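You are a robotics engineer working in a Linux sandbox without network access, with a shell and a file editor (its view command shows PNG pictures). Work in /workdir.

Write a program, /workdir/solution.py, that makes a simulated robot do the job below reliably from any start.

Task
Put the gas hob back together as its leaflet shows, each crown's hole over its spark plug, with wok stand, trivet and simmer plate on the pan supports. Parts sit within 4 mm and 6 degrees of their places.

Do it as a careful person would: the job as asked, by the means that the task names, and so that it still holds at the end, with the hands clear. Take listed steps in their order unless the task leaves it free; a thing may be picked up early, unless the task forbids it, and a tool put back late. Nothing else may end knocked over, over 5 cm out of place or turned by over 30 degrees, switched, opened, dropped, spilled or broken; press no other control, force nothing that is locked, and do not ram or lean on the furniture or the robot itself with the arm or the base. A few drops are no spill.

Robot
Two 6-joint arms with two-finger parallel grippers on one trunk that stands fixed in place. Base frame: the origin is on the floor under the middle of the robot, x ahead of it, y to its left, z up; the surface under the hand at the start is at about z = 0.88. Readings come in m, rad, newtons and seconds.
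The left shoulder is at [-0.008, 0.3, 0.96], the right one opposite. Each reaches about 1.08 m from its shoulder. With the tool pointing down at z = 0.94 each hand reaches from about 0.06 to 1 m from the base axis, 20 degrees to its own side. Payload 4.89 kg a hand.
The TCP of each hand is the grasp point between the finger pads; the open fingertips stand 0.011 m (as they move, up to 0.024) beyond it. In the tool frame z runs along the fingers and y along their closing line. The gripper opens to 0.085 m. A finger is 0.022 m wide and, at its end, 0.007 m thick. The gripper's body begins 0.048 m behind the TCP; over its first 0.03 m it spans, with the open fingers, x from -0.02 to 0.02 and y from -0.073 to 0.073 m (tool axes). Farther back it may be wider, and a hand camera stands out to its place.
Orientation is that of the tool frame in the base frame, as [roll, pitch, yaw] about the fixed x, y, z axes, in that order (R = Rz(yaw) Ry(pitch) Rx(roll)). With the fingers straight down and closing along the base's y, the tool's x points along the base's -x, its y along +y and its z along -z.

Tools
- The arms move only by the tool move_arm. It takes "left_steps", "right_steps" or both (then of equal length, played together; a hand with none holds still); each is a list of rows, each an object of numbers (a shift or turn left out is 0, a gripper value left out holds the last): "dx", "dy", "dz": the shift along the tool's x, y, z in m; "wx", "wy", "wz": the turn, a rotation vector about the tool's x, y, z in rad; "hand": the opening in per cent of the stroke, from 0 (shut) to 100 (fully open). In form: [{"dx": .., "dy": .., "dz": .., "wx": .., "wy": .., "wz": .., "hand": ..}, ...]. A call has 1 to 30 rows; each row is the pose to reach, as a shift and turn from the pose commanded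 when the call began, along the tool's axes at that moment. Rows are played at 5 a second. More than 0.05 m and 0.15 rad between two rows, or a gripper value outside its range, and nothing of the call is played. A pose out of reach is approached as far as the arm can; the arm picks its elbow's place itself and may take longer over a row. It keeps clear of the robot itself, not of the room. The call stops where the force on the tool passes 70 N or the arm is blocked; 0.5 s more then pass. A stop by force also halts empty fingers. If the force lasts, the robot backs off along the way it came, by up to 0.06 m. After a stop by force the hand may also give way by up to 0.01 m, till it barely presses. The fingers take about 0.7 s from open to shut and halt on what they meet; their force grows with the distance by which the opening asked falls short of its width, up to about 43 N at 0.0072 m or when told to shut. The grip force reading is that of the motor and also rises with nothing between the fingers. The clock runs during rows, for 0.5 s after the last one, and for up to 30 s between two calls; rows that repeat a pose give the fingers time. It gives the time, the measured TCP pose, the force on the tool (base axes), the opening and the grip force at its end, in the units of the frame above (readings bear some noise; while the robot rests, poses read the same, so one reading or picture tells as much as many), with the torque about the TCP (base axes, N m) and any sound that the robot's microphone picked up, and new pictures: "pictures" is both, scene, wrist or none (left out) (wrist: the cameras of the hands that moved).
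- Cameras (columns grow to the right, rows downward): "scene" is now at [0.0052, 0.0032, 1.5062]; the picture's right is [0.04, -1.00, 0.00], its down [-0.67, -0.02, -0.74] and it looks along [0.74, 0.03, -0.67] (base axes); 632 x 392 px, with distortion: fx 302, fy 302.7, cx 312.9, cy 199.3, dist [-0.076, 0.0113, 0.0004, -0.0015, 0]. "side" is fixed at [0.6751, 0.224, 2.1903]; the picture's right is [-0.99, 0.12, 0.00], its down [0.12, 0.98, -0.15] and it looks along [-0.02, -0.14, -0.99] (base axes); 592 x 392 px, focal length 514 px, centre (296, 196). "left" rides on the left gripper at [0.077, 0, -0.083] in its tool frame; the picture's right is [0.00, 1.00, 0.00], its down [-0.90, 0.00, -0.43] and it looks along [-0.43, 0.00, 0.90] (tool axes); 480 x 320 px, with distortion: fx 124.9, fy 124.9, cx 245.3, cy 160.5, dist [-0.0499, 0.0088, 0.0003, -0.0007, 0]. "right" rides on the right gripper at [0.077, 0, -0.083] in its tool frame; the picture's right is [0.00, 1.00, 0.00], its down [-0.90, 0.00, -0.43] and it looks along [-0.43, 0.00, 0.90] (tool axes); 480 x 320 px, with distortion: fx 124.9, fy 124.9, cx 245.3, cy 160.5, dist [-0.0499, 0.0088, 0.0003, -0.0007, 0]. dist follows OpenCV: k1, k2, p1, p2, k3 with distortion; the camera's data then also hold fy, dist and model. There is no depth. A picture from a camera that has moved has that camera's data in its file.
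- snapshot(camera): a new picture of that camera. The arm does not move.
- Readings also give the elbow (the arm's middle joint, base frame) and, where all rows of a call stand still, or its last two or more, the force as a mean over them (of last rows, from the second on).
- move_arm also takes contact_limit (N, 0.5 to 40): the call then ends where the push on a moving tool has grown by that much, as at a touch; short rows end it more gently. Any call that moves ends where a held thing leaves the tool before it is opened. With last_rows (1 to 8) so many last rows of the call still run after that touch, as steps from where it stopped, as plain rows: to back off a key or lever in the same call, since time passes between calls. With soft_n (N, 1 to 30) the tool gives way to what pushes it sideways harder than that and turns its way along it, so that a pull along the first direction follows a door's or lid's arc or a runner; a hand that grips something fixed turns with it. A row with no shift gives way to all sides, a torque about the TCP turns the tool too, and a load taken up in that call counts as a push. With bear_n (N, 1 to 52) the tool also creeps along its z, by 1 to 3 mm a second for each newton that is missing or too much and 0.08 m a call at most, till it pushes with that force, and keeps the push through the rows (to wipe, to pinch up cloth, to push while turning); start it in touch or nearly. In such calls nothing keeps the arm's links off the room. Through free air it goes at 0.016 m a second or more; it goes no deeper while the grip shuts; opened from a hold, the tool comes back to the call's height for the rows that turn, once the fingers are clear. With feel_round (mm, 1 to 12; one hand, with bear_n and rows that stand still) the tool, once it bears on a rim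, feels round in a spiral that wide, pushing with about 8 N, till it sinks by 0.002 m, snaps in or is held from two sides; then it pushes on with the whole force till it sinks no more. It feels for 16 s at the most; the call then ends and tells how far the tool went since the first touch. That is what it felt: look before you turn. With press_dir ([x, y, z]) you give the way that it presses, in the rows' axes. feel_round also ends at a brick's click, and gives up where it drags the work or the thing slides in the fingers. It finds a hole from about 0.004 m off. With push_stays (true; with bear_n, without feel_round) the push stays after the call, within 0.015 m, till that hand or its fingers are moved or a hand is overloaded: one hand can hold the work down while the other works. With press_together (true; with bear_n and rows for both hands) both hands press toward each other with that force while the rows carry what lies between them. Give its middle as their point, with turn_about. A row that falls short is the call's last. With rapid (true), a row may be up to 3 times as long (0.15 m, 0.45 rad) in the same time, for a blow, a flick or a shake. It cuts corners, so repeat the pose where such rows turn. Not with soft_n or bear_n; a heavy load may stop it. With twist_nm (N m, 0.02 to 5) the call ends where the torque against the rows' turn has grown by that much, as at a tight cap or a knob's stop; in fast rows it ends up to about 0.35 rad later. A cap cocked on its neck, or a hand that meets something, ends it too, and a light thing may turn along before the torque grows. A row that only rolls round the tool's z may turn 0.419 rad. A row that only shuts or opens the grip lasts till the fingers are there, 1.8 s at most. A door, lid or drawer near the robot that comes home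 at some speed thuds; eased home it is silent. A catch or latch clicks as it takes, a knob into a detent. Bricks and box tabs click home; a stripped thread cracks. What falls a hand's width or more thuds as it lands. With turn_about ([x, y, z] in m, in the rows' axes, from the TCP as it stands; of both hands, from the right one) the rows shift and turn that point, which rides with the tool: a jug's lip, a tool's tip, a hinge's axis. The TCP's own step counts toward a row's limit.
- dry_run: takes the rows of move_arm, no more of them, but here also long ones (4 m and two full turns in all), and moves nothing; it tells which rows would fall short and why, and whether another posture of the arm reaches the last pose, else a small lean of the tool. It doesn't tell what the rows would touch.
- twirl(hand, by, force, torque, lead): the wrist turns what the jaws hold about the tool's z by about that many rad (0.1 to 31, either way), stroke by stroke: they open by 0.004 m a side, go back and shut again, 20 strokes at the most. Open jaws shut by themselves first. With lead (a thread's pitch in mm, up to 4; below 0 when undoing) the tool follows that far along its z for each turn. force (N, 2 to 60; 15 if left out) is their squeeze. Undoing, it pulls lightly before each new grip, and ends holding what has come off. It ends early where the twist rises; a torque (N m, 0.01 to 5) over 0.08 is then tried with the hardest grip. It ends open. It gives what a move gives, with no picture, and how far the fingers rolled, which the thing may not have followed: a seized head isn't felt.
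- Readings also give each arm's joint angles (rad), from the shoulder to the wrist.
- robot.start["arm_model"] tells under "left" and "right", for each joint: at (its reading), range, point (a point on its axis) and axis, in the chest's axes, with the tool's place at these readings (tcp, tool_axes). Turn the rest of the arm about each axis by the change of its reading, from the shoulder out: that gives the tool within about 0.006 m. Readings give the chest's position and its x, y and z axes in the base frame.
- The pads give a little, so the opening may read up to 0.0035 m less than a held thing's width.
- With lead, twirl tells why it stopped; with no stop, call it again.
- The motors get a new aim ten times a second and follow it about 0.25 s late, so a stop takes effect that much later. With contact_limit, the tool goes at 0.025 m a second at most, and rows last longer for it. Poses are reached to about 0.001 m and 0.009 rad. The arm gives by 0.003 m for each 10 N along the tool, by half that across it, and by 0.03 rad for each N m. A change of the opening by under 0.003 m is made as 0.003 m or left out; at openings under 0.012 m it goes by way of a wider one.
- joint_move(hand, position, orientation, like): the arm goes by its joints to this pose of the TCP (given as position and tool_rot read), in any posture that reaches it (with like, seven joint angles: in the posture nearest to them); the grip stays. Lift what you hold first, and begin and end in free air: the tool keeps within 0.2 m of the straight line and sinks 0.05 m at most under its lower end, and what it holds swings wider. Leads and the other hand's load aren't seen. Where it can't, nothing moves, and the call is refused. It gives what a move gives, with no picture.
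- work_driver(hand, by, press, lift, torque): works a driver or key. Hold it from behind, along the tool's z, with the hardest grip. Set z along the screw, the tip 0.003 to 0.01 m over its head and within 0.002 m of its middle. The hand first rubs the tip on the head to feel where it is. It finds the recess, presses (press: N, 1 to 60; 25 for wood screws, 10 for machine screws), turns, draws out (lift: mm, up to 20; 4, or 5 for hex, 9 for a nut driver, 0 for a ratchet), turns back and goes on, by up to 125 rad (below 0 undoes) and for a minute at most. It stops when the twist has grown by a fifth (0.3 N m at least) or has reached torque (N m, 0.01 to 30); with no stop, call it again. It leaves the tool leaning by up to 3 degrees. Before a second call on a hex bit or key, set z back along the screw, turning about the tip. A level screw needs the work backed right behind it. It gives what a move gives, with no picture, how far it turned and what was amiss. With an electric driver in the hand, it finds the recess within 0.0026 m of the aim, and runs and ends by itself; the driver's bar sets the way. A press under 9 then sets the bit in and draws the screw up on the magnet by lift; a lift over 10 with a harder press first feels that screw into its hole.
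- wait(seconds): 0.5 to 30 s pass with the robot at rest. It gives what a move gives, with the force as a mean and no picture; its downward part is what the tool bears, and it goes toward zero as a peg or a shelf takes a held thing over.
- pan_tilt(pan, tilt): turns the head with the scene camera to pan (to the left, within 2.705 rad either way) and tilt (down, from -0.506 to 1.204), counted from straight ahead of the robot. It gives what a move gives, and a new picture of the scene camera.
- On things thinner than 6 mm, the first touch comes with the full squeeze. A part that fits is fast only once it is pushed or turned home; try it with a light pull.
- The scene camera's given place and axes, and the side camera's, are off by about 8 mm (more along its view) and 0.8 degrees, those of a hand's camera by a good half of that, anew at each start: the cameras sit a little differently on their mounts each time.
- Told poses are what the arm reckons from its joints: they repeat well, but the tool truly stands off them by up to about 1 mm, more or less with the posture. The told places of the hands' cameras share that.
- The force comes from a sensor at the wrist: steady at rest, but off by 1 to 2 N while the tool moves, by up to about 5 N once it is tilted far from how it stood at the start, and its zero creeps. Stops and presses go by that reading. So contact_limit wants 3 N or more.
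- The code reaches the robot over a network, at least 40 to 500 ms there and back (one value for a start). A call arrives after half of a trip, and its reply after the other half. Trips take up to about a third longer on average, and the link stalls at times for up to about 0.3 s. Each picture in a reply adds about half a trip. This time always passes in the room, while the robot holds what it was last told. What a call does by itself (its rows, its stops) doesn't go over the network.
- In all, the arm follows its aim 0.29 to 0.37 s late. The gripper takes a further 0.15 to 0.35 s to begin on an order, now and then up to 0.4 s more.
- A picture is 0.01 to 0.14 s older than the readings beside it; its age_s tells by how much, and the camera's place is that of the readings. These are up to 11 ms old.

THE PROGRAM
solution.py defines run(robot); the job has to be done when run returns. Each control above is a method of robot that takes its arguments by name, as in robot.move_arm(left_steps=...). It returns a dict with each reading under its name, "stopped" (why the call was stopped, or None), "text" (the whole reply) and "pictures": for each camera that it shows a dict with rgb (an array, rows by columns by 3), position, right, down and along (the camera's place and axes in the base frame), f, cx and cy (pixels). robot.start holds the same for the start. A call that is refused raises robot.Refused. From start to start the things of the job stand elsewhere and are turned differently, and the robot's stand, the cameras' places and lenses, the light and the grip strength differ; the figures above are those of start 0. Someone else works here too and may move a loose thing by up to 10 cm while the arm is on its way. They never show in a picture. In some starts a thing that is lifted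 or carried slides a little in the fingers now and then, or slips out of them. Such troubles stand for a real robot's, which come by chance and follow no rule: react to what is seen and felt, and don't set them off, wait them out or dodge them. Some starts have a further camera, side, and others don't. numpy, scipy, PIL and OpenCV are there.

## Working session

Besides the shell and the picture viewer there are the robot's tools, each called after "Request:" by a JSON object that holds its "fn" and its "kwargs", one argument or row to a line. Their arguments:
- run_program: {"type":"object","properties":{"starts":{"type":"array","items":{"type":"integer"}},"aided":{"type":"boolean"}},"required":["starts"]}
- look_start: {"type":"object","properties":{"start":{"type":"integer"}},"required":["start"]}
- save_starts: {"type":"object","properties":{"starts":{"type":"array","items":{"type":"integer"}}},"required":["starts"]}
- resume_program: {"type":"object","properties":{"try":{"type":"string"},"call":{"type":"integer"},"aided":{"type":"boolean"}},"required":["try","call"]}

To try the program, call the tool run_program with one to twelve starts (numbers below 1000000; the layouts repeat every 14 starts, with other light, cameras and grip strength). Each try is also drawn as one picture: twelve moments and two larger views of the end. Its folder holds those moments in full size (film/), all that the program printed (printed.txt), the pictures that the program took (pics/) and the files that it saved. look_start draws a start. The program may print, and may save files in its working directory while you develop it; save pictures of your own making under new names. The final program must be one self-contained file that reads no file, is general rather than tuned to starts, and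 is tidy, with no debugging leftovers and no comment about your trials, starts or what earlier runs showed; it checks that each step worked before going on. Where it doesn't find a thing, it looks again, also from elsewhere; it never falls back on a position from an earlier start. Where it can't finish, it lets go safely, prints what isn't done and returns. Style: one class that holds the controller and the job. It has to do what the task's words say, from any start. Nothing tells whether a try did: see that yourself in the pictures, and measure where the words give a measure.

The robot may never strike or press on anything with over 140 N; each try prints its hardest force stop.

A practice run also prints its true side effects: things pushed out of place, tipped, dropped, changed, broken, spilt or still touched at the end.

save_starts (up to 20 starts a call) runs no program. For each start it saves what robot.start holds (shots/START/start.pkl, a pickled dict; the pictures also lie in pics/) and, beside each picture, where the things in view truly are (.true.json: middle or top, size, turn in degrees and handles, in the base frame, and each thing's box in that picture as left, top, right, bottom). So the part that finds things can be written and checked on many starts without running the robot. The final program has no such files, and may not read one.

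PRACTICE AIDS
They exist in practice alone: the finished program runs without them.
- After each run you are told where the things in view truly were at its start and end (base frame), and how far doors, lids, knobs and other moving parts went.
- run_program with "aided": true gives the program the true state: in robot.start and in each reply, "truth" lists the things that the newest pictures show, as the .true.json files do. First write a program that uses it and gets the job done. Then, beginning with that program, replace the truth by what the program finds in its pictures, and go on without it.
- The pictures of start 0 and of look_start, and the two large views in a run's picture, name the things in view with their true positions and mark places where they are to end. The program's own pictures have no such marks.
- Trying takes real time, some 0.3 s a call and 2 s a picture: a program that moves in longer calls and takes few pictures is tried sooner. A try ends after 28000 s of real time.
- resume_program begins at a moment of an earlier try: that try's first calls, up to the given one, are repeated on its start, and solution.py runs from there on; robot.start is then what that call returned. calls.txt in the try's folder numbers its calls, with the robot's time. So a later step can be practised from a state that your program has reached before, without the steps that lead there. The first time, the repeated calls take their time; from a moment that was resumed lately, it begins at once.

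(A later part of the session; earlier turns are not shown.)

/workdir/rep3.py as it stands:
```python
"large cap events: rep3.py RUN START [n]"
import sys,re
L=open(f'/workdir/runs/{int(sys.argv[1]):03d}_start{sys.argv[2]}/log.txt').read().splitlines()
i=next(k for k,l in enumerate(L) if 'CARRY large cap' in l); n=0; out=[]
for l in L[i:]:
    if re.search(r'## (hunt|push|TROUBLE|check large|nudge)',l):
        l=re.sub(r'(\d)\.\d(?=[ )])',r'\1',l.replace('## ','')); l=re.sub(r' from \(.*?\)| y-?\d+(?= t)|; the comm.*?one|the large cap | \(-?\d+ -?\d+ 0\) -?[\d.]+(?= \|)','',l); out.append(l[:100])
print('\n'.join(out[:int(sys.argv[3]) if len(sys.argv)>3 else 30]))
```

```bash
cd /workdir && cat src/f_carry.py src/g_cap.py src/i_job.py
```

```text
    def survey(self, hand, parts, shift=(0, 0, 0)):
        """Looks over the counter from several stations and notes where the parts seem to lie."""
        views = [self.look_down(hand, at(station, .4) + shift, (-15, 0, 15), (-90, -150, 90, 0)) for station in SURVEY]
        views = [view for view in views if view is not None]
        if not views:
            raise RuntimeError(f'the {hand} camera cannot get over the counter')
        for part in parts:
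            part.place, part.angle = self.search(part, views, (-.45, .3), (.28, .8))[1:]
        return views

    def look_at(self, hand, part, place):
        """A close view of the part, taken from straight above if the arm can."""
        eye = place + UP * max(.135, part.height + .03 + 1.7 * part.radius)
        for shift in ((0, 0, 0), (-.03, 0, .02), (-.07, -.02, .04), (-.1, -.04, .08)):
            view = self.look_down(hand, eye + shift)
            if view is not None:
                return view
        raise RuntimeError(f'the {hand} camera cannot get near the {part.name}')

    def measure(self, hand, part):
        """Measures a part on the counter from close by; gives the view, or None if it is not about there."""
        for _ in range(3):
            guess, view = part.place, self.look_at(hand, part, part.place)
            fits = self.fit(part, [view], guess), self.search(part, [view], guess[:2] - .12, guess[:2] + .12)
            score, place, angle = max(fits, key=lambda fit: fit[0])
            if score < part.sure:
                break
            part.place, part.angle, part.tilt, part.astray = place, angle, np.eye(3), False
            if apart(place, guess) < .02:
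                return view
        return None

    def hunt(self, hand, part, middle):
        """Looks from several sides for a part that may lie anyhow near a point; gives the best find and a view."""
        views = [self.look_at(hand, part, at(middle, max(part.goal[2], .025)))]
        eye, R = self.camera(views[0])[0], self.pose(hand)[1]
        for shift in ((0, .08, 0), (.06, 0, 0), (0, -.08, 0)):
            views.append(self.look_down(hand, eye + R @ shift, headings=[np.arctan2(-R[1, 0], -R[0, 0]) / DEG]))
        score, place, tilt, angle = self.search_astray(part, [view for view in views if view], middle)
        self.note('hunt', score, place * 1e3, rotvec(tilt) / DEG, angle / DEG, 'from', middle * 1e3)
        return Record(score=score, place=place, tilt=tilt, angle=angle, view=views[0])

    def confirm(self, hand, part, place):
        """Measures the part if it lies on the counter near a place; else its record stays as it was."""
        last, part.place, view = part.place, at(place, 0), None
        with suppress(RuntimeError):
            view = self.measure(hand, part)
        part.place = part.place if view else last
        return view

    def locate(self, hand, part):
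        """Finds the part: where it was, else near there, else anywhere on the counter, else farther round."""
        view = None if part.astray else self.measure(hand, part)
        if view:
            return view
        last, best = part.place, Record(score=.3, view=None)
        for k, shift in enumerate([0, *.1 * toward(np.arange(4) * np.pi / 2 + part.failures)]):
            with suppress(RuntimeError):
                best = max(best, self.hunt(hand, part, last + shift), key=lambda find: find.score)
            flat = best.view and best.place[2] < .004 and best.place[1] - part.radius > GLASS[1] - .002
            view = flat and self.confirm(hand, part, best.place)
            if not view and k == 0 and best.score < .4:
                self.survey(hand, [part], at(.04 * toward(2. * part.failures), -.05))
                guess, part.place = part.place, last
                view = self.confirm(hand, part, guess)
            if view:
                return view
            if best.score > .4:
                break
        if not best.view:
            raise RuntimeError(f'the {part.name} is not to be found')
        part.place, part.angle, part.tilt, part.astray = best.place, best.angle, best.tilt, True
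        part.sightings.append(best.place)
        return best.view

    # ------------------------------------------------------------------ carrying a part

    def stopovers(self, part):
        """Free spots of the counter within reach of an arm that also reaches the part's burner."""
        hands = [hand for hand in HANDS if self.reach(hand, part.goal, down(0)) is not None]
        room = distance_transform_edt(self.worktop & (self.relief(part.name) < 0)) * MAP_PITCH - part.radius
        room, table = room[::5, ::5].ravel(), self.table[::5, ::5].reshape(-1, 3)
        spots = []
        for k in np.argsort(.1 * apart(table, part.goal) - np.minimum(room, .03)):
            if room[k] > .008 and all(apart(table[k], spot) > .04 for spot in [part.place, *spots]):
                if any(self.solve(hand, table[k] + .12 * UP, down(0), .2) is not None for hand in hands):
                    spots.append(table[k])
            if len(spots) == 3:
                break
        return spots

    def plan(self, part):
        """The cheapest way to carry the part to its place, or else to a stopover; one astray needs a stopover."""
        heights, cloud = self.relief(part.name), self.cloud(part.hold.opening, 300)
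        seats = self.relief(part.name, part.covers, part.after)
        turns = np.arange(-180, 180, 30) * DEG
        if part.fold:
            turns = wrap(part.goal_angle - part.angle + np.arange(part.fold) * 2 * np.pi / part.fold)
        legs = [(1e-4 * abs(turn), part.goal, turn) for turn in turns if not part.astray]
        detour = .002 * (1 + 4 * part.stops) * (not part.astray)
        legs += [(detour + 1e-4 * (k + abs(turn)), spot, turn)
                 for k, spot in enumerate(self.stopovers(part)) for turn in np.arange(-180, 180, 60) * DEG]
        picks = []
        for cost, p, R in part.hold.poses:
            p, R = spin(part.angle) @ p, spin(part.angle) @ R
            pick = part.place + part.tilt @ p, part.tilt @ R
            cost += self.crowding(heights, pick[0] + cloud @ pick[1].T) + .02 * abs(pick[1][2, 1])
            cost += .002 * sum(np.trace(pick[1].T @ tried) > 2.5 for tried in part.tried)
            picks.append((cost, p, R, pick))
        best = Record(cost=(.1 if part.astray else .03) + .01 * part.failures, hand=None)
        for cost, p, R, pick in sorted(picks, key=lambda pick: pick[0]):
            for hand in HANDS:
                start = cost + 3e-4 * (hand != self.hand)
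                if start >= best.cost or self.reach(hand, *pick) is None:
                    continue
                for extra, goal, turn in legs:
                    put = goal + spin(turn) @ p, spin(turn) @ R
                    if start + extra < best.cost:
                        total = start + extra + self.crowding(seats, put[0] + cloud @ put[1].T)
                        if total < best.cost and self.reach(hand, *put) is not None:
                            best = Record(cost=total, hand=hand, offset=p, axes=R, goal=goal, turn=turn)
        return best

    def approach(self, part, view=None):
        """Brings the open fingers over the part, checks that it is still there, and gives the plan."""
        way = self.plan(part)
        while way.hand and (view is None or view.hand != way.hand):
            self.use(way.hand)
            view = self.locate(way.hand, part)
            way = self.plan(part)
        if not way.hand:
            raise RuntimeError(f'no arm can get at the {part.name}')
        hover = part.place + part.tilt @ way.offset + UP * (part.height - part.hold.tip + .018)
        self.travel(way.hand, hover, part.tilt @ way.axes, part.hold.opening, pictures='wrist')
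        last = self.view(way.hand)
        if not part.astray:
            score, place, _ = self.fit(part, [last], part.place)
            if score < .6 * part.sure or apart(place, part.place) > .004:
                raise RuntimeError(f'the {part.name} has been moved')
            part.place = self.fit(part, [view, last], part.place)[1]
        return way

    def wedge(self, hand, p, R, depth):
        """Shifts the open fingers till both bear alike on a part, works them down over it, and tells where."""
        for _ in range(6):
            before = self.wrench(hand)
            self.move(hand, p - depth / 2 * UP, R, step=.006, pressing=True)
            force, torque = self.wrench(hand) - before
            lever = torque @ np.cross(R[:, 1], UP) / max(force[2], 10)
            self.note('lever', force[2], lever * 1e3)
            if abs(lever) < .009:
                break
            self.move(hand, p + .006 * UP, R, pressing=True)
            p = p + np.clip(.04 * lever, -.001, .001) * R[:, 1]
            self.move(hand, p + .006 * UP, R, pressing=True)
        self.move(hand, p - depth * UP, R, step=.004, pressing=True)
        self.play(hand, [(p - depth * UP, spin(a * DEG) @ R) for a in (4, 8, 8, 0, -8, -8, 0) * 2 + (0,)], pressing=True)
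        return p

    def take(self, part, way):
        """Grips the part and lifts it a little."""
        hand, hold, p, R = way.hand, part.hold, part.place + part.tilt @ way.offset, part.tilt @ way.axes
        closing, doubt = tip_length(hold.width) - tip_length(hold.opening), .003 * part.astray
        part.tried.append(R)
        self.move(hand, p + UP * (part.height - hold.tip + .003 + doubt), R)
        if hold.wedge:
            p = self.wedge(hand, p, R, hold.wedge)
        elif hold.tip < .002 or part.astray:
            self.touch(hand, p - UP * (closing + .005 - doubt / 2), 3)
            floor = self.pose(hand)[0][2] + closing + .0005
            if floor > p[2] + .003 + doubt:
                self.note_obstacle(hand)
            self.move(hand, at(p, floor), R)
        else:
            self.descend(hand, p)
        if not hold.wedge:
            self.grip(hand, hold.squeeze)
        sunk = p[2] - self.pose(hand)[0][2]
        self.held, way.offset = part, way.offset - sunk * UP
        self.move(hand, p + (.012 - sunk) * UP, R, step=.004, pressing=True, pictures='wrist' if hold.wedge else 'none')
        if hold.wedge and not part.astray:
            p = self.pose(hand)[0]
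            score, place, angle = self.fit(part, [self.view(hand)], p - way.offset)
            self.note('in hand', score, (p - place - way.offset) * 1e3, wrap(angle - part.angle) / DEG)
            if score > part.sure and abs(wrap(angle - part.angle)) < 10 * DEG:
                way.offset, way.turn, part.angle = p - place, way.turn - wrap(angle - part.angle), angle

    def holds(self, hand, part):
        if part.hold.wedge:
            return self.width(hand) > STROKE + .001
        return abs(self.width(hand) - part.hold.width) < .003

    def rub_in(self, hand, z):
        """Rubs a part to and fro on the lip of its seat till it sinks under z; circles would turn its crown."""
        p, R = self.pose(hand)
        for k, reach in enumerate((.0015, .0025)):
            if self.pose(hand)[0][2] > z:
                star = reach * toward(np.repeat(np.arange(9) * 135 + 20 * k, 3) * DEG)
                self.play(hand, [(p + shift - .002 * UP, R) for shift in (*star, 0, 0)], pressing=k > 0)

    def put(self, part, way, goal, turn):
        """Carries the held part, which may droop, to the goal and sets it down.

        A burner part that rests too high is worked into its seat. That would drag a support along,
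        so an accessory that rests too high is left for a closer look.
        """
        hand, p, R = way.hand, goal + spin(turn) @ way.offset, spin(turn) @ way.axes
        rim = part.radius * toward(np.linspace(0, 2 * np.pi, 24, endpoint=False))
        load = np.vstack([rim, rim / 2]) - way.offset
        load[:, 2] -= .08 * apart(load, 0 * UP)
        self.travel(hand, p + .02 * UP, R, load=load @ way.axes)
        self.move(hand, p + .018 * UP, R)
        self.touch(hand, p - .008 * UP)
        high = goal is part.goal and self.pose(hand)[0][2] > p[2] + part.slack
        if high and part.name not in ACCESSORIES:
            if part.covers == 'wok crown':
                self.rub_in(hand, p[2] + part.slack)
            else:
                self.play(hand, [self.pose(hand)] * 3, bear_n=7, feel_round=4, press_dir=(-R[2]).tolist())
            high = self.pose(hand)[0][2] > p[2] + part.slack + .002
            if high:
                raise RuntimeError(f'the {part.name} does not go down')
        self.held, part.place, part.angle, part.tilt = None, goal, part.angle + turn, np.eye(3)
        part.astray, part.shaken, part.tried, part.sightings = high, goal is part.goal and not high, [], []
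        self.let_go(hand, part)

    def let_go(self, hand, part):
        """Leaves a part that has been set down; one that is wedged is rocked till it comes out."""
        (p, R), middle = self.pose(hand), part.place + part.hold.tip * UP
        self.grip(hand, part.hold.release)
        for _ in range(4):
            if part.hold.wedge and self.width(hand) > part.hold.release + .004:
                turns = [rot(R[:, 1] * a * DEG) for a in (6, 12, 12, 6, 0, -6, -12, -12, -6, 0, 0)]
                self.play(hand, [(middle + turn @ (p - middle) - .001 * UP, turn @ R) for turn in turns], pressing=True)
        self.slip_off(hand, p + .025 * UP, R)

    def slip_off(self, hand, p, R):
        """Moves slowly away from a part; the stop that comes when it leaves the fingers is expected."""
        try:
            self.move(hand, p, R, step=.004)
        except RuntimeError:
            self.move(hand, p, R, step=.004)

    @staticmethod
    def in_place(part, place, angle):
        twist = wrap(angle - part.goal_angle, 2 * np.pi / part.fold) if part.fold else 0
        return apart(place, part.goal) < .0028 and abs(place[2] - part.goal[2]) < .0028 and abs(twist) < 4.5 * DEG

    def hidden(self, crown, view):
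        """Whether neither the crown's teeth nor its spark plug show."""
        radii = np.arange(crown.radius - .0025, .01, -.001)[:, None, None]
        rings = crown.goal + crown.height * UP + radii * toward(np.arange(0, 2 * np.pi, .0005 / crown.radius))
        tones = self.sample(view, rings, view.tone)
        specks = abs(tones - gaussian_filter1d(tones, 4, mode='wrap'))
        teeth = np.percentile(gaussian_filter1d(specks[0], 14, mode='wrap'), 90)
        self.note('check', crown.name, 10 * teeth, specks[2:].max())
        return teeth < .015 and specks[2:].max() < .09

    def inspect(self, part):
        """Looks whether the part sits in its place; if not, it is astray."""
        view = self.look_at(self.hand_for(part.goal), part, part.goal)
        if part.covers and part.covers != 'wok crown':
            part.done = self.hidden(self.parts[part.covers], view)
        else:
            model = Record(**SEATED_SHAPES.get(part.name, SHAPES[part.name]))
            score, place, angle = self.fit(model, [view], part.goal)
            self.note('check', part.name, score, (place - part.goal)[:2] * 1e3, (angle - part.goal_angle) / DEG)
< truncated lines 269-274 >
...           raise RuntimeError(f'the {part.name} does not sit right')

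    def carry(self, part, view=None):
        """Takes the part to its place, or to a stopover on the way there."""
        way = self.way = self.approach(part, view)
        self.take(part, way)
        self.put(part, way, way.goal, way.turn)
        if way.goal is not part.goal:
            part.stops = 0 if view else part.stops + 1
        elif not part.astray:
            self.inspect(part)

    def rescue(self, part):
        """Finds a part that is astray. A cap near its place is pushed home; else the part is taken up anew."""
        view = self.locate(self.hand_for(part.place), part)
        if self.in_place(part, part.place, part.angle) and part.tilt[2, 2] > np.cos(5 * DEG):
            part.done, part.astray = True, False
        elif part.after and np.linalg.norm(part.place - part.goal) < .014:
            self.drag(self.hand, part)
            self.inspect(part)
        elif part.name in LARGE_CAP and np.linalg.norm(part.place - part.goal) < .025:
            self.nudge(self.hand, part)
            self.inspect(part)
        elif part.astray and part.name not in LARGE_CAP:
            self.carry(part, view)
            for support in self.supports:
                support.done &= any(self.parts[name].done for name in support.bears)
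        elif part.name in LARGE_CAP:
            self.carry_large_cap(part, view)

    # ------------------------------------------------------------------ the large cap

    @staticmethod
    def at_edge(part, slack):
        return not part.astray and abs(part.place[1] - GLASS[1] - part.radius - .001) < slack

    def can_upend(self, part, place):
        return self.solve('right', place + [.01, part.radius + .005, .02], rolled(12.5 * DEG), .15) is not None

    def pushes(self, part):
        """Ways to slide the cap in the V of half open fingers to the left edge of the glass, the best first.

        They end in the right arm's reach. A cap that has fallen on the hob may need narrower or higher fingers.
        """
        heights, disc = self.relief(part.name), part.radius * toward(np.linspace(0, 2 * np.pi, 60))
        ends = [np.array([x, GLASS[1] + part.radius + .001, 0]) for x in (part.place[0], *np.arange(-.17, .1, .015))]
        ends, fingers, pushes = [end for end in ends if self.can_upend(part, end)], [(.05, 0)], []
        if part.astray:
            fingers, disc = product((.05, .025), (0, .005, .009, .014)), disc + UP * max(part.place[2] + .001, .006)
        for (opening, floor), end in product(fingers, ends):
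            heading = np.arctan2(*(end - part.place)[1::-1])
            u, cloud = toward(heading), self.cloud(opening, 100)
            if floor > (part.place - part.radius * part.tilt @ u)[2] + .003:
                continue
            if floor > GLASS[2]:
                end = part.place + u * min(apart(end, part.place), .045)
            way = np.linspace(part.place - .008 * u, end, 12) * [1, 1, 0]
            back = np.sqrt(part.radius ** 2 - (opening / 2) ** 2) + .011
            tools = way - back * u + UP * (floor + .001 + tip_length(opening))
            cost = self.crowding(heights, way[:, None] + disc) + .02 * apart(end, part.place) + floor - .1 * opening
            cost += .01 * sum(np.allclose(tools[0], start, atol=.003) for start in part.tried)
            for hand, R in product(HANDS, (down(heading), down(heading + np.pi))):
                swept = tools[:, None] + cloud @ R.T
                extra = self.crowding(heights, swept) + self.crowding(heights, swept[0]) + .002 * (hand != self.hand)
                pushes.append(Record(cost=cost + extra, hand=hand, start=tools[0], stop=tools[-1], axes=R,
                                     opening=opening, end=end, back=-.004 * u))
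        return sorted(pushes, key=lambda push: push.cost)

    def push_to_edge(self, part):
        """Makes the best push that an arm can reach. From the middle of the hob, none gets past the burners."""
        for push in self.pushes(part):
            free = push.cost < .15 and part.place[1] > MEDIUM[1] - .06
            if free and all(self.reach(push.hand, p, push.axes) is not None for p in (push.start, push.stop)):
                break
        else:
            raise RuntimeError(f'no arm can get the {part.name} to the edge of the glass')
        self.note('push', push.hand, push.cost * 1e3, push.opening, push.start * 1e3, push.end * 1e3)
        hand = push.hand
        self.use(hand)
        self.travel(hand, push.start + .02 * UP, push.axes, push.opening)
        part.tried.append(push.start)
        self.descend(hand, push.start)
        if self.touch(hand, push.stop, 6, .005) and apart(self.pose(hand)[0], push.stop) > .004:
            self.touch(hand, push.stop, 6, .005)
        part.place, part.sightings = push.end + at(self.pose(hand)[0] - push.stop, 0), []
        self.move(hand, self.pose(hand)[0] + push.back + .02 * UP)

    def upend(self, hand, part):
        """Tips the cap up against the edge of the glass with one fingertip, and pinches it by its faces."""
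        opening, across, R = part.hold.opening, 2 * part.radius, rolled(12.5 * DEG)
        tip = np.array([0, opening / 2, tip_length(opening)])
        start = part.place + [0, part.radius + .004, 0] - R @ tip
        self.travel(hand, start + .02 * UP, R, opening)
        self.move(hand, start + .008 * UP, R)
        if not self.touch(hand, start - .005 * UP, 3) or self.pose(hand)[0][2] > start[2] + .003:
            raise RuntimeError(f'the counter beside the {part.name} is not free')
        if not self.touch(hand, self.pose(hand)[0] - [0, .014, 0]):
            raise RuntimeError(f'the {part.name} is not at the edge of the glass')
        pivot = self.pose(hand)[0] + R @ tip - [0, across, 0]
        self.move(hand, self.pose(hand)[0] - [0, .0028, 0], R, step=.002)
        slopes = np.linspace(0, 100 * DEG, 51)
        turns = np.array([rolled(a) for a in np.interp(slopes, [15 * DEG, 95 * DEG], [12.5 * DEG, -40 * DEG])])
        rays = np.c_[0 * slopes, np.cos(slopes), np.sin(slopes)]
        points = pivot + (across - .0028 - .001 * rays[:, 2:]) * rays - turns @ tip
        for piece, step in ((slice(4), .002), (slice(3, None), .005)):
            self.follow(hand, points[piece], Rotation.from_matrix(turns[piece]), step=step, turn=.04, pressing=True)
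        self.slip_off(hand, points[-1] + .006 * UP, turns[-1])
        R, length = rolled(-13 * DEG), across - .025 + tip_length(.005)
        self.move(hand, pivot + [0, .0025, 0] - length * R[:, 2], R, step=.005, turn=.08)
        self.grip(hand, 0)
        self.held, self.way = part, Record(offset=np.array([0, 0, -.052]), axes=np.eye(3))
        rolls = np.linspace(-13, 50, 22) * DEG
        turns = Rotation.from_matrix([rolled(a) for a in rolls])
        lift = np.interp(rolls, [-13 * DEG, 15 * DEG, 50 * DEG], [0, .004, .035])
        self.follow(hand, pivot + [0, .0025, 0] + np.outer(lift, UP) - turns.apply([0, 0, length]), turns,
                    step=.02, turn=.1, pressing=True)

    def lay(self, hand, part):
        """Rests the far rim of the pinched cap on its crown, and draws the lower finger out from under it."""
        R, opening = rolled(65 * DEG), .02
        p = part.goal - [0, .035, 0] - R @ [0, .0025, .1017]
        disc = part.radius * toward(np.linspace(0, 2 * np.pi, 24))[:, [0, 2, 1]] + [0, 0, .052]
        self.travel(hand, p + .025 * UP, R, load=disc, turn=.1)
        self.move(hand, p + .015 * UP, R, step=.01)
        self.touch(hand, p - .012 * UP, 3)
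        self.held, part.place, part.astray = None, part.goal + [0, .018, 0], True
        self.grip(hand, opening)
        tips = part.goal + np.array([(0, .047, .016), (0, .056, .008), (0, .064, .002), (0, .078, 0)])
        for tip in tips:
            self.slip_off(hand, tip - R @ [0, opening / 2, tip_length(opening)], R)
        self.rise(hand, .12)

    def nudge(self, hand, part):
        """Centres a cap that lies on its crown by pushing it from all sides, till no push ends early."""
        R, sides = down(0, 10 * DEG), list(toward(np.array([90, 180, -90, 0]) * DEG))
        for u in islice(sides, 8):
            end = part.goal + u * (part.radius + .0116) - (tip_length(0) - .006) * R[:, 2]
            start = end + u * (.012 + max(u @ (part.place - part.goal), 0))
            self.travel(hand, start + .018 * UP, R, 0)
            if self.touch(hand, start, 3, .003):
                raise RuntimeError(f'the {part.name} is not where it was seen')
            self.touch(hand, end)
            self.note('nudge', apart(self.pose(hand)[0], end) * 1e3)
            if apart(self.pose(hand)[0], end) > .0025:
                sides.append(u)
            self.move(hand, start, R)

    def drag(self, hand, part):
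        """Centres the cap inside the wok ring by bearing on it with the shut fingers."""
        top = part.place + UP * (part.height + tip_length(0))
        p, R = self.hover(hand, [(top, down(a * DEG)) for a in range(-180, 180, 30)], 0, above=.01)
        self.touch(hand, p - .008 * UP, 3)
        self.move(hand, self.pose(hand)[0] + at(part.goal - part.place, 0), R, step=.001, bear_n=4)
        self.rise(hand, .09)

    def carry_large_cap(self, part, view=None):
        """The cap is wider than the fingers open, so it has to be stood on its rim to be gripped."""
        if self.held is None:
            view = view or self.locate(self.hand_for(part.place), part)
            if not (self.at_edge(part, .004) and self.can_upend(part, part.place)):
                self.push_to_edge(part)
                view = None
            if view is None or view.hand != 'right':
                self.use('right')
                self.locate('right', part)
            if not self.at_edge(part, .006):
                raise RuntimeError(f'the {part.name} is not at the edge of the glass')
            self.upend('right', part)
        self.lay('right', part)
        self.nudge('right', part)
        self.inspect(part)

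    # ------------------------------------------------------------------ the job

    def prepare(self):
        """Finds the hob, the parts and what else stands on the counter."""
        self.find_hob()
        self.use('left' if self.solve('left', np.array([0, .45, .1]), down(0), .1) is not None else 'right')
        self.rise(self.hand, .29)
        views = self.survey(self.hand, self.parts.values())
        self.map_obstacles(self.surveyed + views)

    def recover(self):
        """After a step has failed: sets down what is still held, notes what fell, and gets the hand clear."""
        hand, part = self.hand, self.held
        if part is not None and self.holds(hand, part):
            self.rise(hand, min(self.pose(hand)[0][2] + .02, .13), .006)
            if part.name in LARGE_CAP:
                return
            self.put(part, self.way, self.stopovers(part)[0] if part.astray else part.place.copy(), 0.)
        elif part is not None:
            p, R = self.arms[hand].behind
            self.held, part.place, part.astray = None, grounded(p - R @ self.way.axes.T @ self.way.offset), True
            for other in self.parts.values():
                if other.done and (other.name in ACCESSORIES) == (part.name in ACCESSORIES):
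                    other.shaken |= apart(other.place, part.place) < other.radius + part.radius + .05
        p, R = self.pose(hand)
        self.move(hand, p, R, min(self.width(hand) + .007, STROKE))
        self.slip_off(hand, at(p, max(p[2], min(p[2] + .03, .13))), R)

    def attempt(self, step, thing):
        """Runs a step on a part or a support, and makes ready for another go if it fails."""
        try:
            return step(thing)
        except self.troubles as trouble:
            self.note('TROUBLE', trouble)
            thing.failures += 1
            if thing.failures > 11:
                raise
            for crown in self.parts.values():
                near = apart(self.pose(self.hand)[0], crown.goal) < .15
                crown.shaken |= near and crown.name == vars(thing).get('covers')
        try:
            self.recover()
        except self.troubles as trouble:
            self.note('TROUBLE2', trouble)
            self.recover()

    def next_step(self):
        """What is to be done next and with which thing; None when all is in place."""
        if self.held:
            return self.carry_large_cap, self.held
        parts = self.parts.values()
        covered = [part.covers for part in parts if part.place is not None and apart(part.place, part.goal) < .03]
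        for part in parts:
            if part.astray:
                return self.rescue, part
        for part in parts:
            if part.shaken and part.name not in covered:
                return self.inspect, part
        for step, names in ((self.carry, CROWNS), (self.carry, CAPS), (self.carry_large_cap, LARGE_CAP),
                            (self.fit_support, SUPPORTS), (self.carry, ACCESSORIES)):
            waiting = [thing for thing in (*parts, *self.supports) if thing.name in names and not thing.done]
            if waiting and step == self.carry:
                ready = [part for part in waiting if not part.after or self.parts[part.after].done]
                return step, min(ready, key=lambda part: self.plan(part).cost + .002 * part.failures + .05 * part.height)
            if waiting:
                return step, min(waiting, key=lambda thing: thing.place is not None)
        return None

    def work(self):
        """Takes one step after another, and at the end looks once more at what lies on the supports."""
        self.prepare()
        for review in ((), ACCESSORIES):
            for name in review:
                self.parts[name].shaken = True
            for step, thing in iter(self.next_step, None):
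                self.attempt(step, thing)

    def withdraw(self, hand):
        """Sets down what is still held on whatever lies under it, and takes the hand away."""
        part, self.held = self.held, None
        if part is not None:
            with suppress(*self.troubles):
                self.touch(hand, at(self.pose(hand)[0], 0))
            self.grip(hand, part.hold.release)
        with suppress(*self.troubles):
            self.rise(hand, .2, .02)
            self.park(hand)

    def run(self):
        """Does the job; whatever happens, it ends with empty hands clear of the hob."""
        try:
            self.work()
        except self.troubles as trouble:
            print('Giving up:', trouble)
            with suppress(*self.troubles):
                self.recover()
        self.withdraw(self.hand)
        undone = [thing.name for thing in (*self.parts.values(), *self.supports) if not thing.done]
        print('Not in place: ' + ', '.join(undone) if undone else 'The hob is back together.')


def run(robot):
    HobJob(robot).run()
```

```bash
cd /workdir && for s in 210 213 215 216 217 218 219; do echo "== $s"; python rep3.py 54 $s 16; done; cat dropjob.py | head -60
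```

```text
== 210
595 push right -4.24 0.05 (7 438 22) (7 338 0) | (7 377 2) t0
643 TROUBLE TEST drop | (20 274 8) t0
656 hunt 0.73 (20 273 5) (-0 0 0) 0.00 | (20 274 8) t0
656 push right 1.40 0.05 (43 215 27) (-5 338 0) | (20 274 8) t0
682 hunt 0.89 (-5 338 -2) (-2 -1 0) 0.00 | (-5 338 2) t0
750 nudge 0.50 | (124 -161 30) t0
759 nudge 0.33 | (124 -161 30) t0
768 nudge 0.37 | (124 -161 30) t0
778 nudge 0.40 | (123 -161 30) t0
784 check large crown 0.05 0.02 | (123 -161 30) t0
1130 hunt 0.78 (124 -161 46) (0 -0 0) 136.50 | (115 -153 54) t1
1158 TROUBLE the wok stand is not in the fingers | (-321 621 21) t0
1172 hunt 0.43 (-320 621 -1) (-0 -0 0) 13.50 | (-321 621 21) t0
== 213
640 push right -4.63 0.05 (-8 418 22) (-8 338 0) | (-8 357 2) t0
692 TROUBLE TEST still held | (44 192 56) t66
725 nudge 0.54 | (118 -165 31) t2
735 nudge 0.72 | (122 -165 31) t1
743 nudge 0.62 | (122 -162 30) t0
753 nudge 0.83 | (122 -162 30) t0
759 check large crown 0.04 0.01 | (122 -162 30) t0
== 215
621 push left -3.62 0.05 (58 411 22) (-50 338 0) | (7 377 2) t0
679 TROUBLE TEST drop | (-51 277 11) t170
692 hunt 0.73 (-51 276 9) (-10 0 0) 0.00 | (-51 277 11) t170
692 push right 70.45 0.03 (7 245 30) (-170 338 0) | (-51 277 11) t170
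723 hunt 0.98 (-167 337 -1) (0 -0 0) 0.00 | (-167 338 2) t180
797 nudge 0.35 | (123 -162 32) t180
806 nudge 0.36 | -
816 nudge 0.73 | (123 -161 32) t180
826 nudge 0.42 | (122 -161 32) t180
832 check large crown 0.13 0.04 | (122 -161 32) t180
1241 TROUBLE the simmer plate does not sit right | (115 -153 54) t1
1249 hunt 0.78 (124 -161 46) (0 -0 0) 135.00 | (115 -153 54) t1
== 216
656 push left -2.19 0.05 (25 435 22) (-5 338 0) | (7 377 2) t0
720 TROUBLE TEST still held | (12 264 53) t68
721 TROUBLE2 is not in the fingers | (10 266 55) t81
732 hunt 0.90 (13 305 2) (-3 0 0) 0.00 | (13 306 7) t5
732 push right 0.76 0.05 (44 251 27) (-5 338 0) | (13 306 7) t5
753 hunt 0.96 (-4 338 -2) (-1 -1 0) 0.00 | (-3 338 2) t0
820 nudge 0.37 | (121 -162 30) t0
830 nudge 0.47 | (123 -162 30) t0
839 nudge 1.28 | (123 -162 30) t0
850 nudge 0.50 | (123 -162 30) t0
856 check large crown 0.06 0.03 | (123 -162 30) t0
1208 hunt 0.77 (123 -162 46) (0 -1 0) 136.50 | (115 -154 54) t1
1264 hunt 0.80 (-73 170 45) (-1 0 0) 0.00 | (-73 170 67) t0
== 217
645 push left -3.62 0.05 (58 411 22) (-50 338 0) | (7 377 2) t0
712 TROUBLE TEST drop | (12 237 13) t174
727 hunt 0.26 (-81 171 43) (-20 -16 0) 0.00 | (12 237 13) t174
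759 hunt 0.32 (13 239 14) (-13 5 0) 0.00 | (12 237 13) t174
772 hunt 0.23 (-88 195 44) (1 -11 0) 0.00 | (12 237 13) t174
785 hunt 0.15 (-60 166 34) (-20 -0 0) 0.00 | (12 237 13) t174
799 hunt 0.36 (12 231 15) (-2 0 0) 0.00 | (12 237 13) t174
799 push right 21.65 0.03 (46 173 30) (-50 338 0) | (12 237 13) t174
833 hunt 0.94 (-49 338 -2) (-1 -0 0) 0.00 | (-49 338 2) t180
912 nudge 0.09 | (121 -162 32) t180
924 nudge 0.22 | (123 -162 32) t180
935 nudge 0.79 | (123 -162 32) t180
947 nudge 0.40 | (123 -162 32) t180
952 check large crown 0.04 0.02 | (123 -162 32) t180
== 218
621 push right -4.23 0.05 (6 438 22) (6 338 0) | (6 377 2) t0
668 TROUBLE is not in the fingers | (6 338 2) t0
681 hunt 0.97 (6 338 -2) (0 -0 0) 0.00 | (6 338 2) t0
718 TROUBLE TEST still held | (46 203 46) t52
727 TROUBLE is not in the fingers | (122 -128 59) t78
743 hunt 0.25 (16 55 12) (-14 7 0) 0.00 | (124 -89 11) t3
773 hunt 0.24 (-76 44 9) (4 9 0) 0.00 | (124 -89 11) t3
784 hunt 0.37 (124 -88 11) (-6 -1 0) 0.00 | (124 -89 11) t3
797 hunt 0.26 (184 57 4) (16 -2 0) 0.00 | (124 -89 11) t3
811 hunt 0.25 (129 149 30) (-17 5 0) 0.00 | (124 -89 11) t3
811 TROUBLE no arm can get to the edge of the glass | (124 -89 11) t3
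828 hunt 0.28 (179 -126 14) (8 4 0) 0.00 | (124 -89 11) t3
860 hunt 0.39 (120 -90 16) (-8 -6 0) 0.00 | (124 -89 11) t3
868 hunt 0.34 (189 -226 29) (13 -4 0) 0.00 | (124 -89 11) t3
879 hunt 0.30 (187 57 3) (13 5 0) 0.00 | (124 -89 11) t3
888 hunt 0.19 (38 25 6) (-20 -11 0) 0.00 | (124 -89 11) t3
== 219
482 push right -4.24 0.05 (7 438 22) (7 338 0) | (7 377 2) t0
536 TROUBLE TEST still held | (39 162 46) t52
544 TROUBLE is not in the fingers | (121 -127 58) t78
560 hunt 0.22 (37 -16 9) (-3 -4 0) 0.00 | (125 -90 11) t3
602 hunt 0.33 (111 142 34) (-16 -12 0) 0.00 | (125 -90 11) t3
614 hunt 0.24 (-66 -61 12) (17 -7 0) 0.00 | (125 -90 11) t3
623 hunt 0.37 (125 -89 10) (-10 -0 0) 0.00 | (125 -90 11) t3
639 hunt 0.31 (131 118 40) (7 1 0) 0.00 | (125 -90 11) t3
639 TROUBLE no arm can get to the edge of the glass | (125 -90 11) t3
655 hunt 0.30 (173 -124 22) (2 8 0) 0.00 | (125 -90 11) t3
690 hunt 0.28 (-42 -144 22) (2 19 0) 0.00 | (125 -90 11) t3
702 hunt 0.38 (179 -241 14) (17 1 0) 0.00 | (125 -90 11) t3
706 hunt 0.34 (181 -148 24) (4 -0 0) 0.00 | (125 -90 11) t3
714 hunt 0.33 (189 48 2) (18 9 0) 0.00 | (125 -90 11) t3
714 TROUBLE no arm can get to the edge of the glass | (125 -90 11) t3
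723 hunt 0.38 (196 -232 31) (4 22 0) 0.00 | (125 -90 11) t3
"test harness: lets parts go on purpose during the carry, to practise the recovery"
from devjob import *
class Proxy:
    def __init__(s,r): s.r=r; s.cut=None; s.start=r.start; s.Refused=r.Refused
    def __getattr__(s,k): return getattr(s.r,k)
    def move_arm(s,**kw):
        if s.cut:
            k,w=s.cut; s.cut=None; key=[x for x in kw if x.endswith('_steps')][0]; rows=kw[key][:k+3]
            for r in rows[k:]: r['hand']=min(100,100*w/STROKE)
            kw={key:rows+rows[-1:]*2}
        return s.r.move_arm(**kw)
class X(D):
    def __init__(s,robot):
        super().__init__(Proxy(robot)); s.num=int(os.getcwd().split('start')[-1]); s.rng=np.random.default_rng(s.num); s.todrop=[]; s.drop=None; s.cheat=True
    def put(s,part,way,goal,turn):
        if goal is part.goal and part.name in s.todrop:
            s.todrop.remove(part.name); s.drop=s.rng.uniform(.04,.22 if part.name not in ACCESSORIES else .3)
        return super().put(part,way,goal,turn)
    def play(s,hand,poses,width=None,pressing=False,**o):
        if s.drop and s.held:
            P,w=s.held,s.way; d=[apart(p-R@w.axes.T@w.offset,P.goal) for p,R in poses]
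            if min(d)<s.drop:
                k=int(np.argmax(np.array(d)<s.drop)); s.drop=None; s.robot.cut=(k,P.hold.release if P.hold.wedge else P.hold.width+.012)
                o.pop('pictures',0); r=super().play(hand,poses[:k+3],width,pressing,**o); s.fell=True; raise RuntimeError('TEST drop')
        return super().play(hand,poses,width,pressing,**o)
    def holds(s,hand,part):
        if getattr(s,'fell',0): s.fell=False; return False
        return super().holds(hand,part)
    def search_astray(s,part,views,middle):
        r=super().search_astray(part,views,middle); t=views[0].truth.get(tn(part.name))
        if t and s.cheat:
            c=truthH(s,t,views[0].hand)[0]; e=r[1]+r[2]@[0,0,part.height/2]-c
            if np.linalg.norm(e)>(.009 if 'simmer' not in part.name else .02) and 'simmer' not in part.name:
                m=Record(**DIM_SHAPES.get(part.name,SHAPES[part.name])); a=np.radians(t['tilt'])*part.radius
                sc,q=max((s.fit_astray(m,views,np.r_[c-[0,0,part.height/2],a*np.cos(b),a*np.sin(b),0]) for b in np.arange(6)*1.047),key=lambda x:x[0])
                s.note('WRONG',r[0],e*1e3); r=1,q[:3],rot(q[3:]*[1,1,0]/part.radius),q[5]
        return r
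    def until(s,names):
        for step,thing in iter(s.next_step,None):
            if all(x.done for x in (*s.parts.values(),*s.supports) if x.name in names) and not any(p.shaken and step==s.inspect for p in s.parts.values()): break
            s.attempt(step,thing)
def body(J):
    sc=(J.num//14)%3; quick(J,'right' if J.num%14 in (9,12) or sc==2 else 'left')
    if sc==0: J.todrop=list(CROWNS); J.until(CROWNS)
    if sc==1: J.todrop=list(CAPS); J.until({**CAPS,**LARGE_CAP})
    if sc==2:
        for k in {**CROWNS,**CAPS,**LARGE_CAP}: J.parts[k].done=True
        J.todrop=list(ACCESSORIES); J.until(ACCESSORIES)
```

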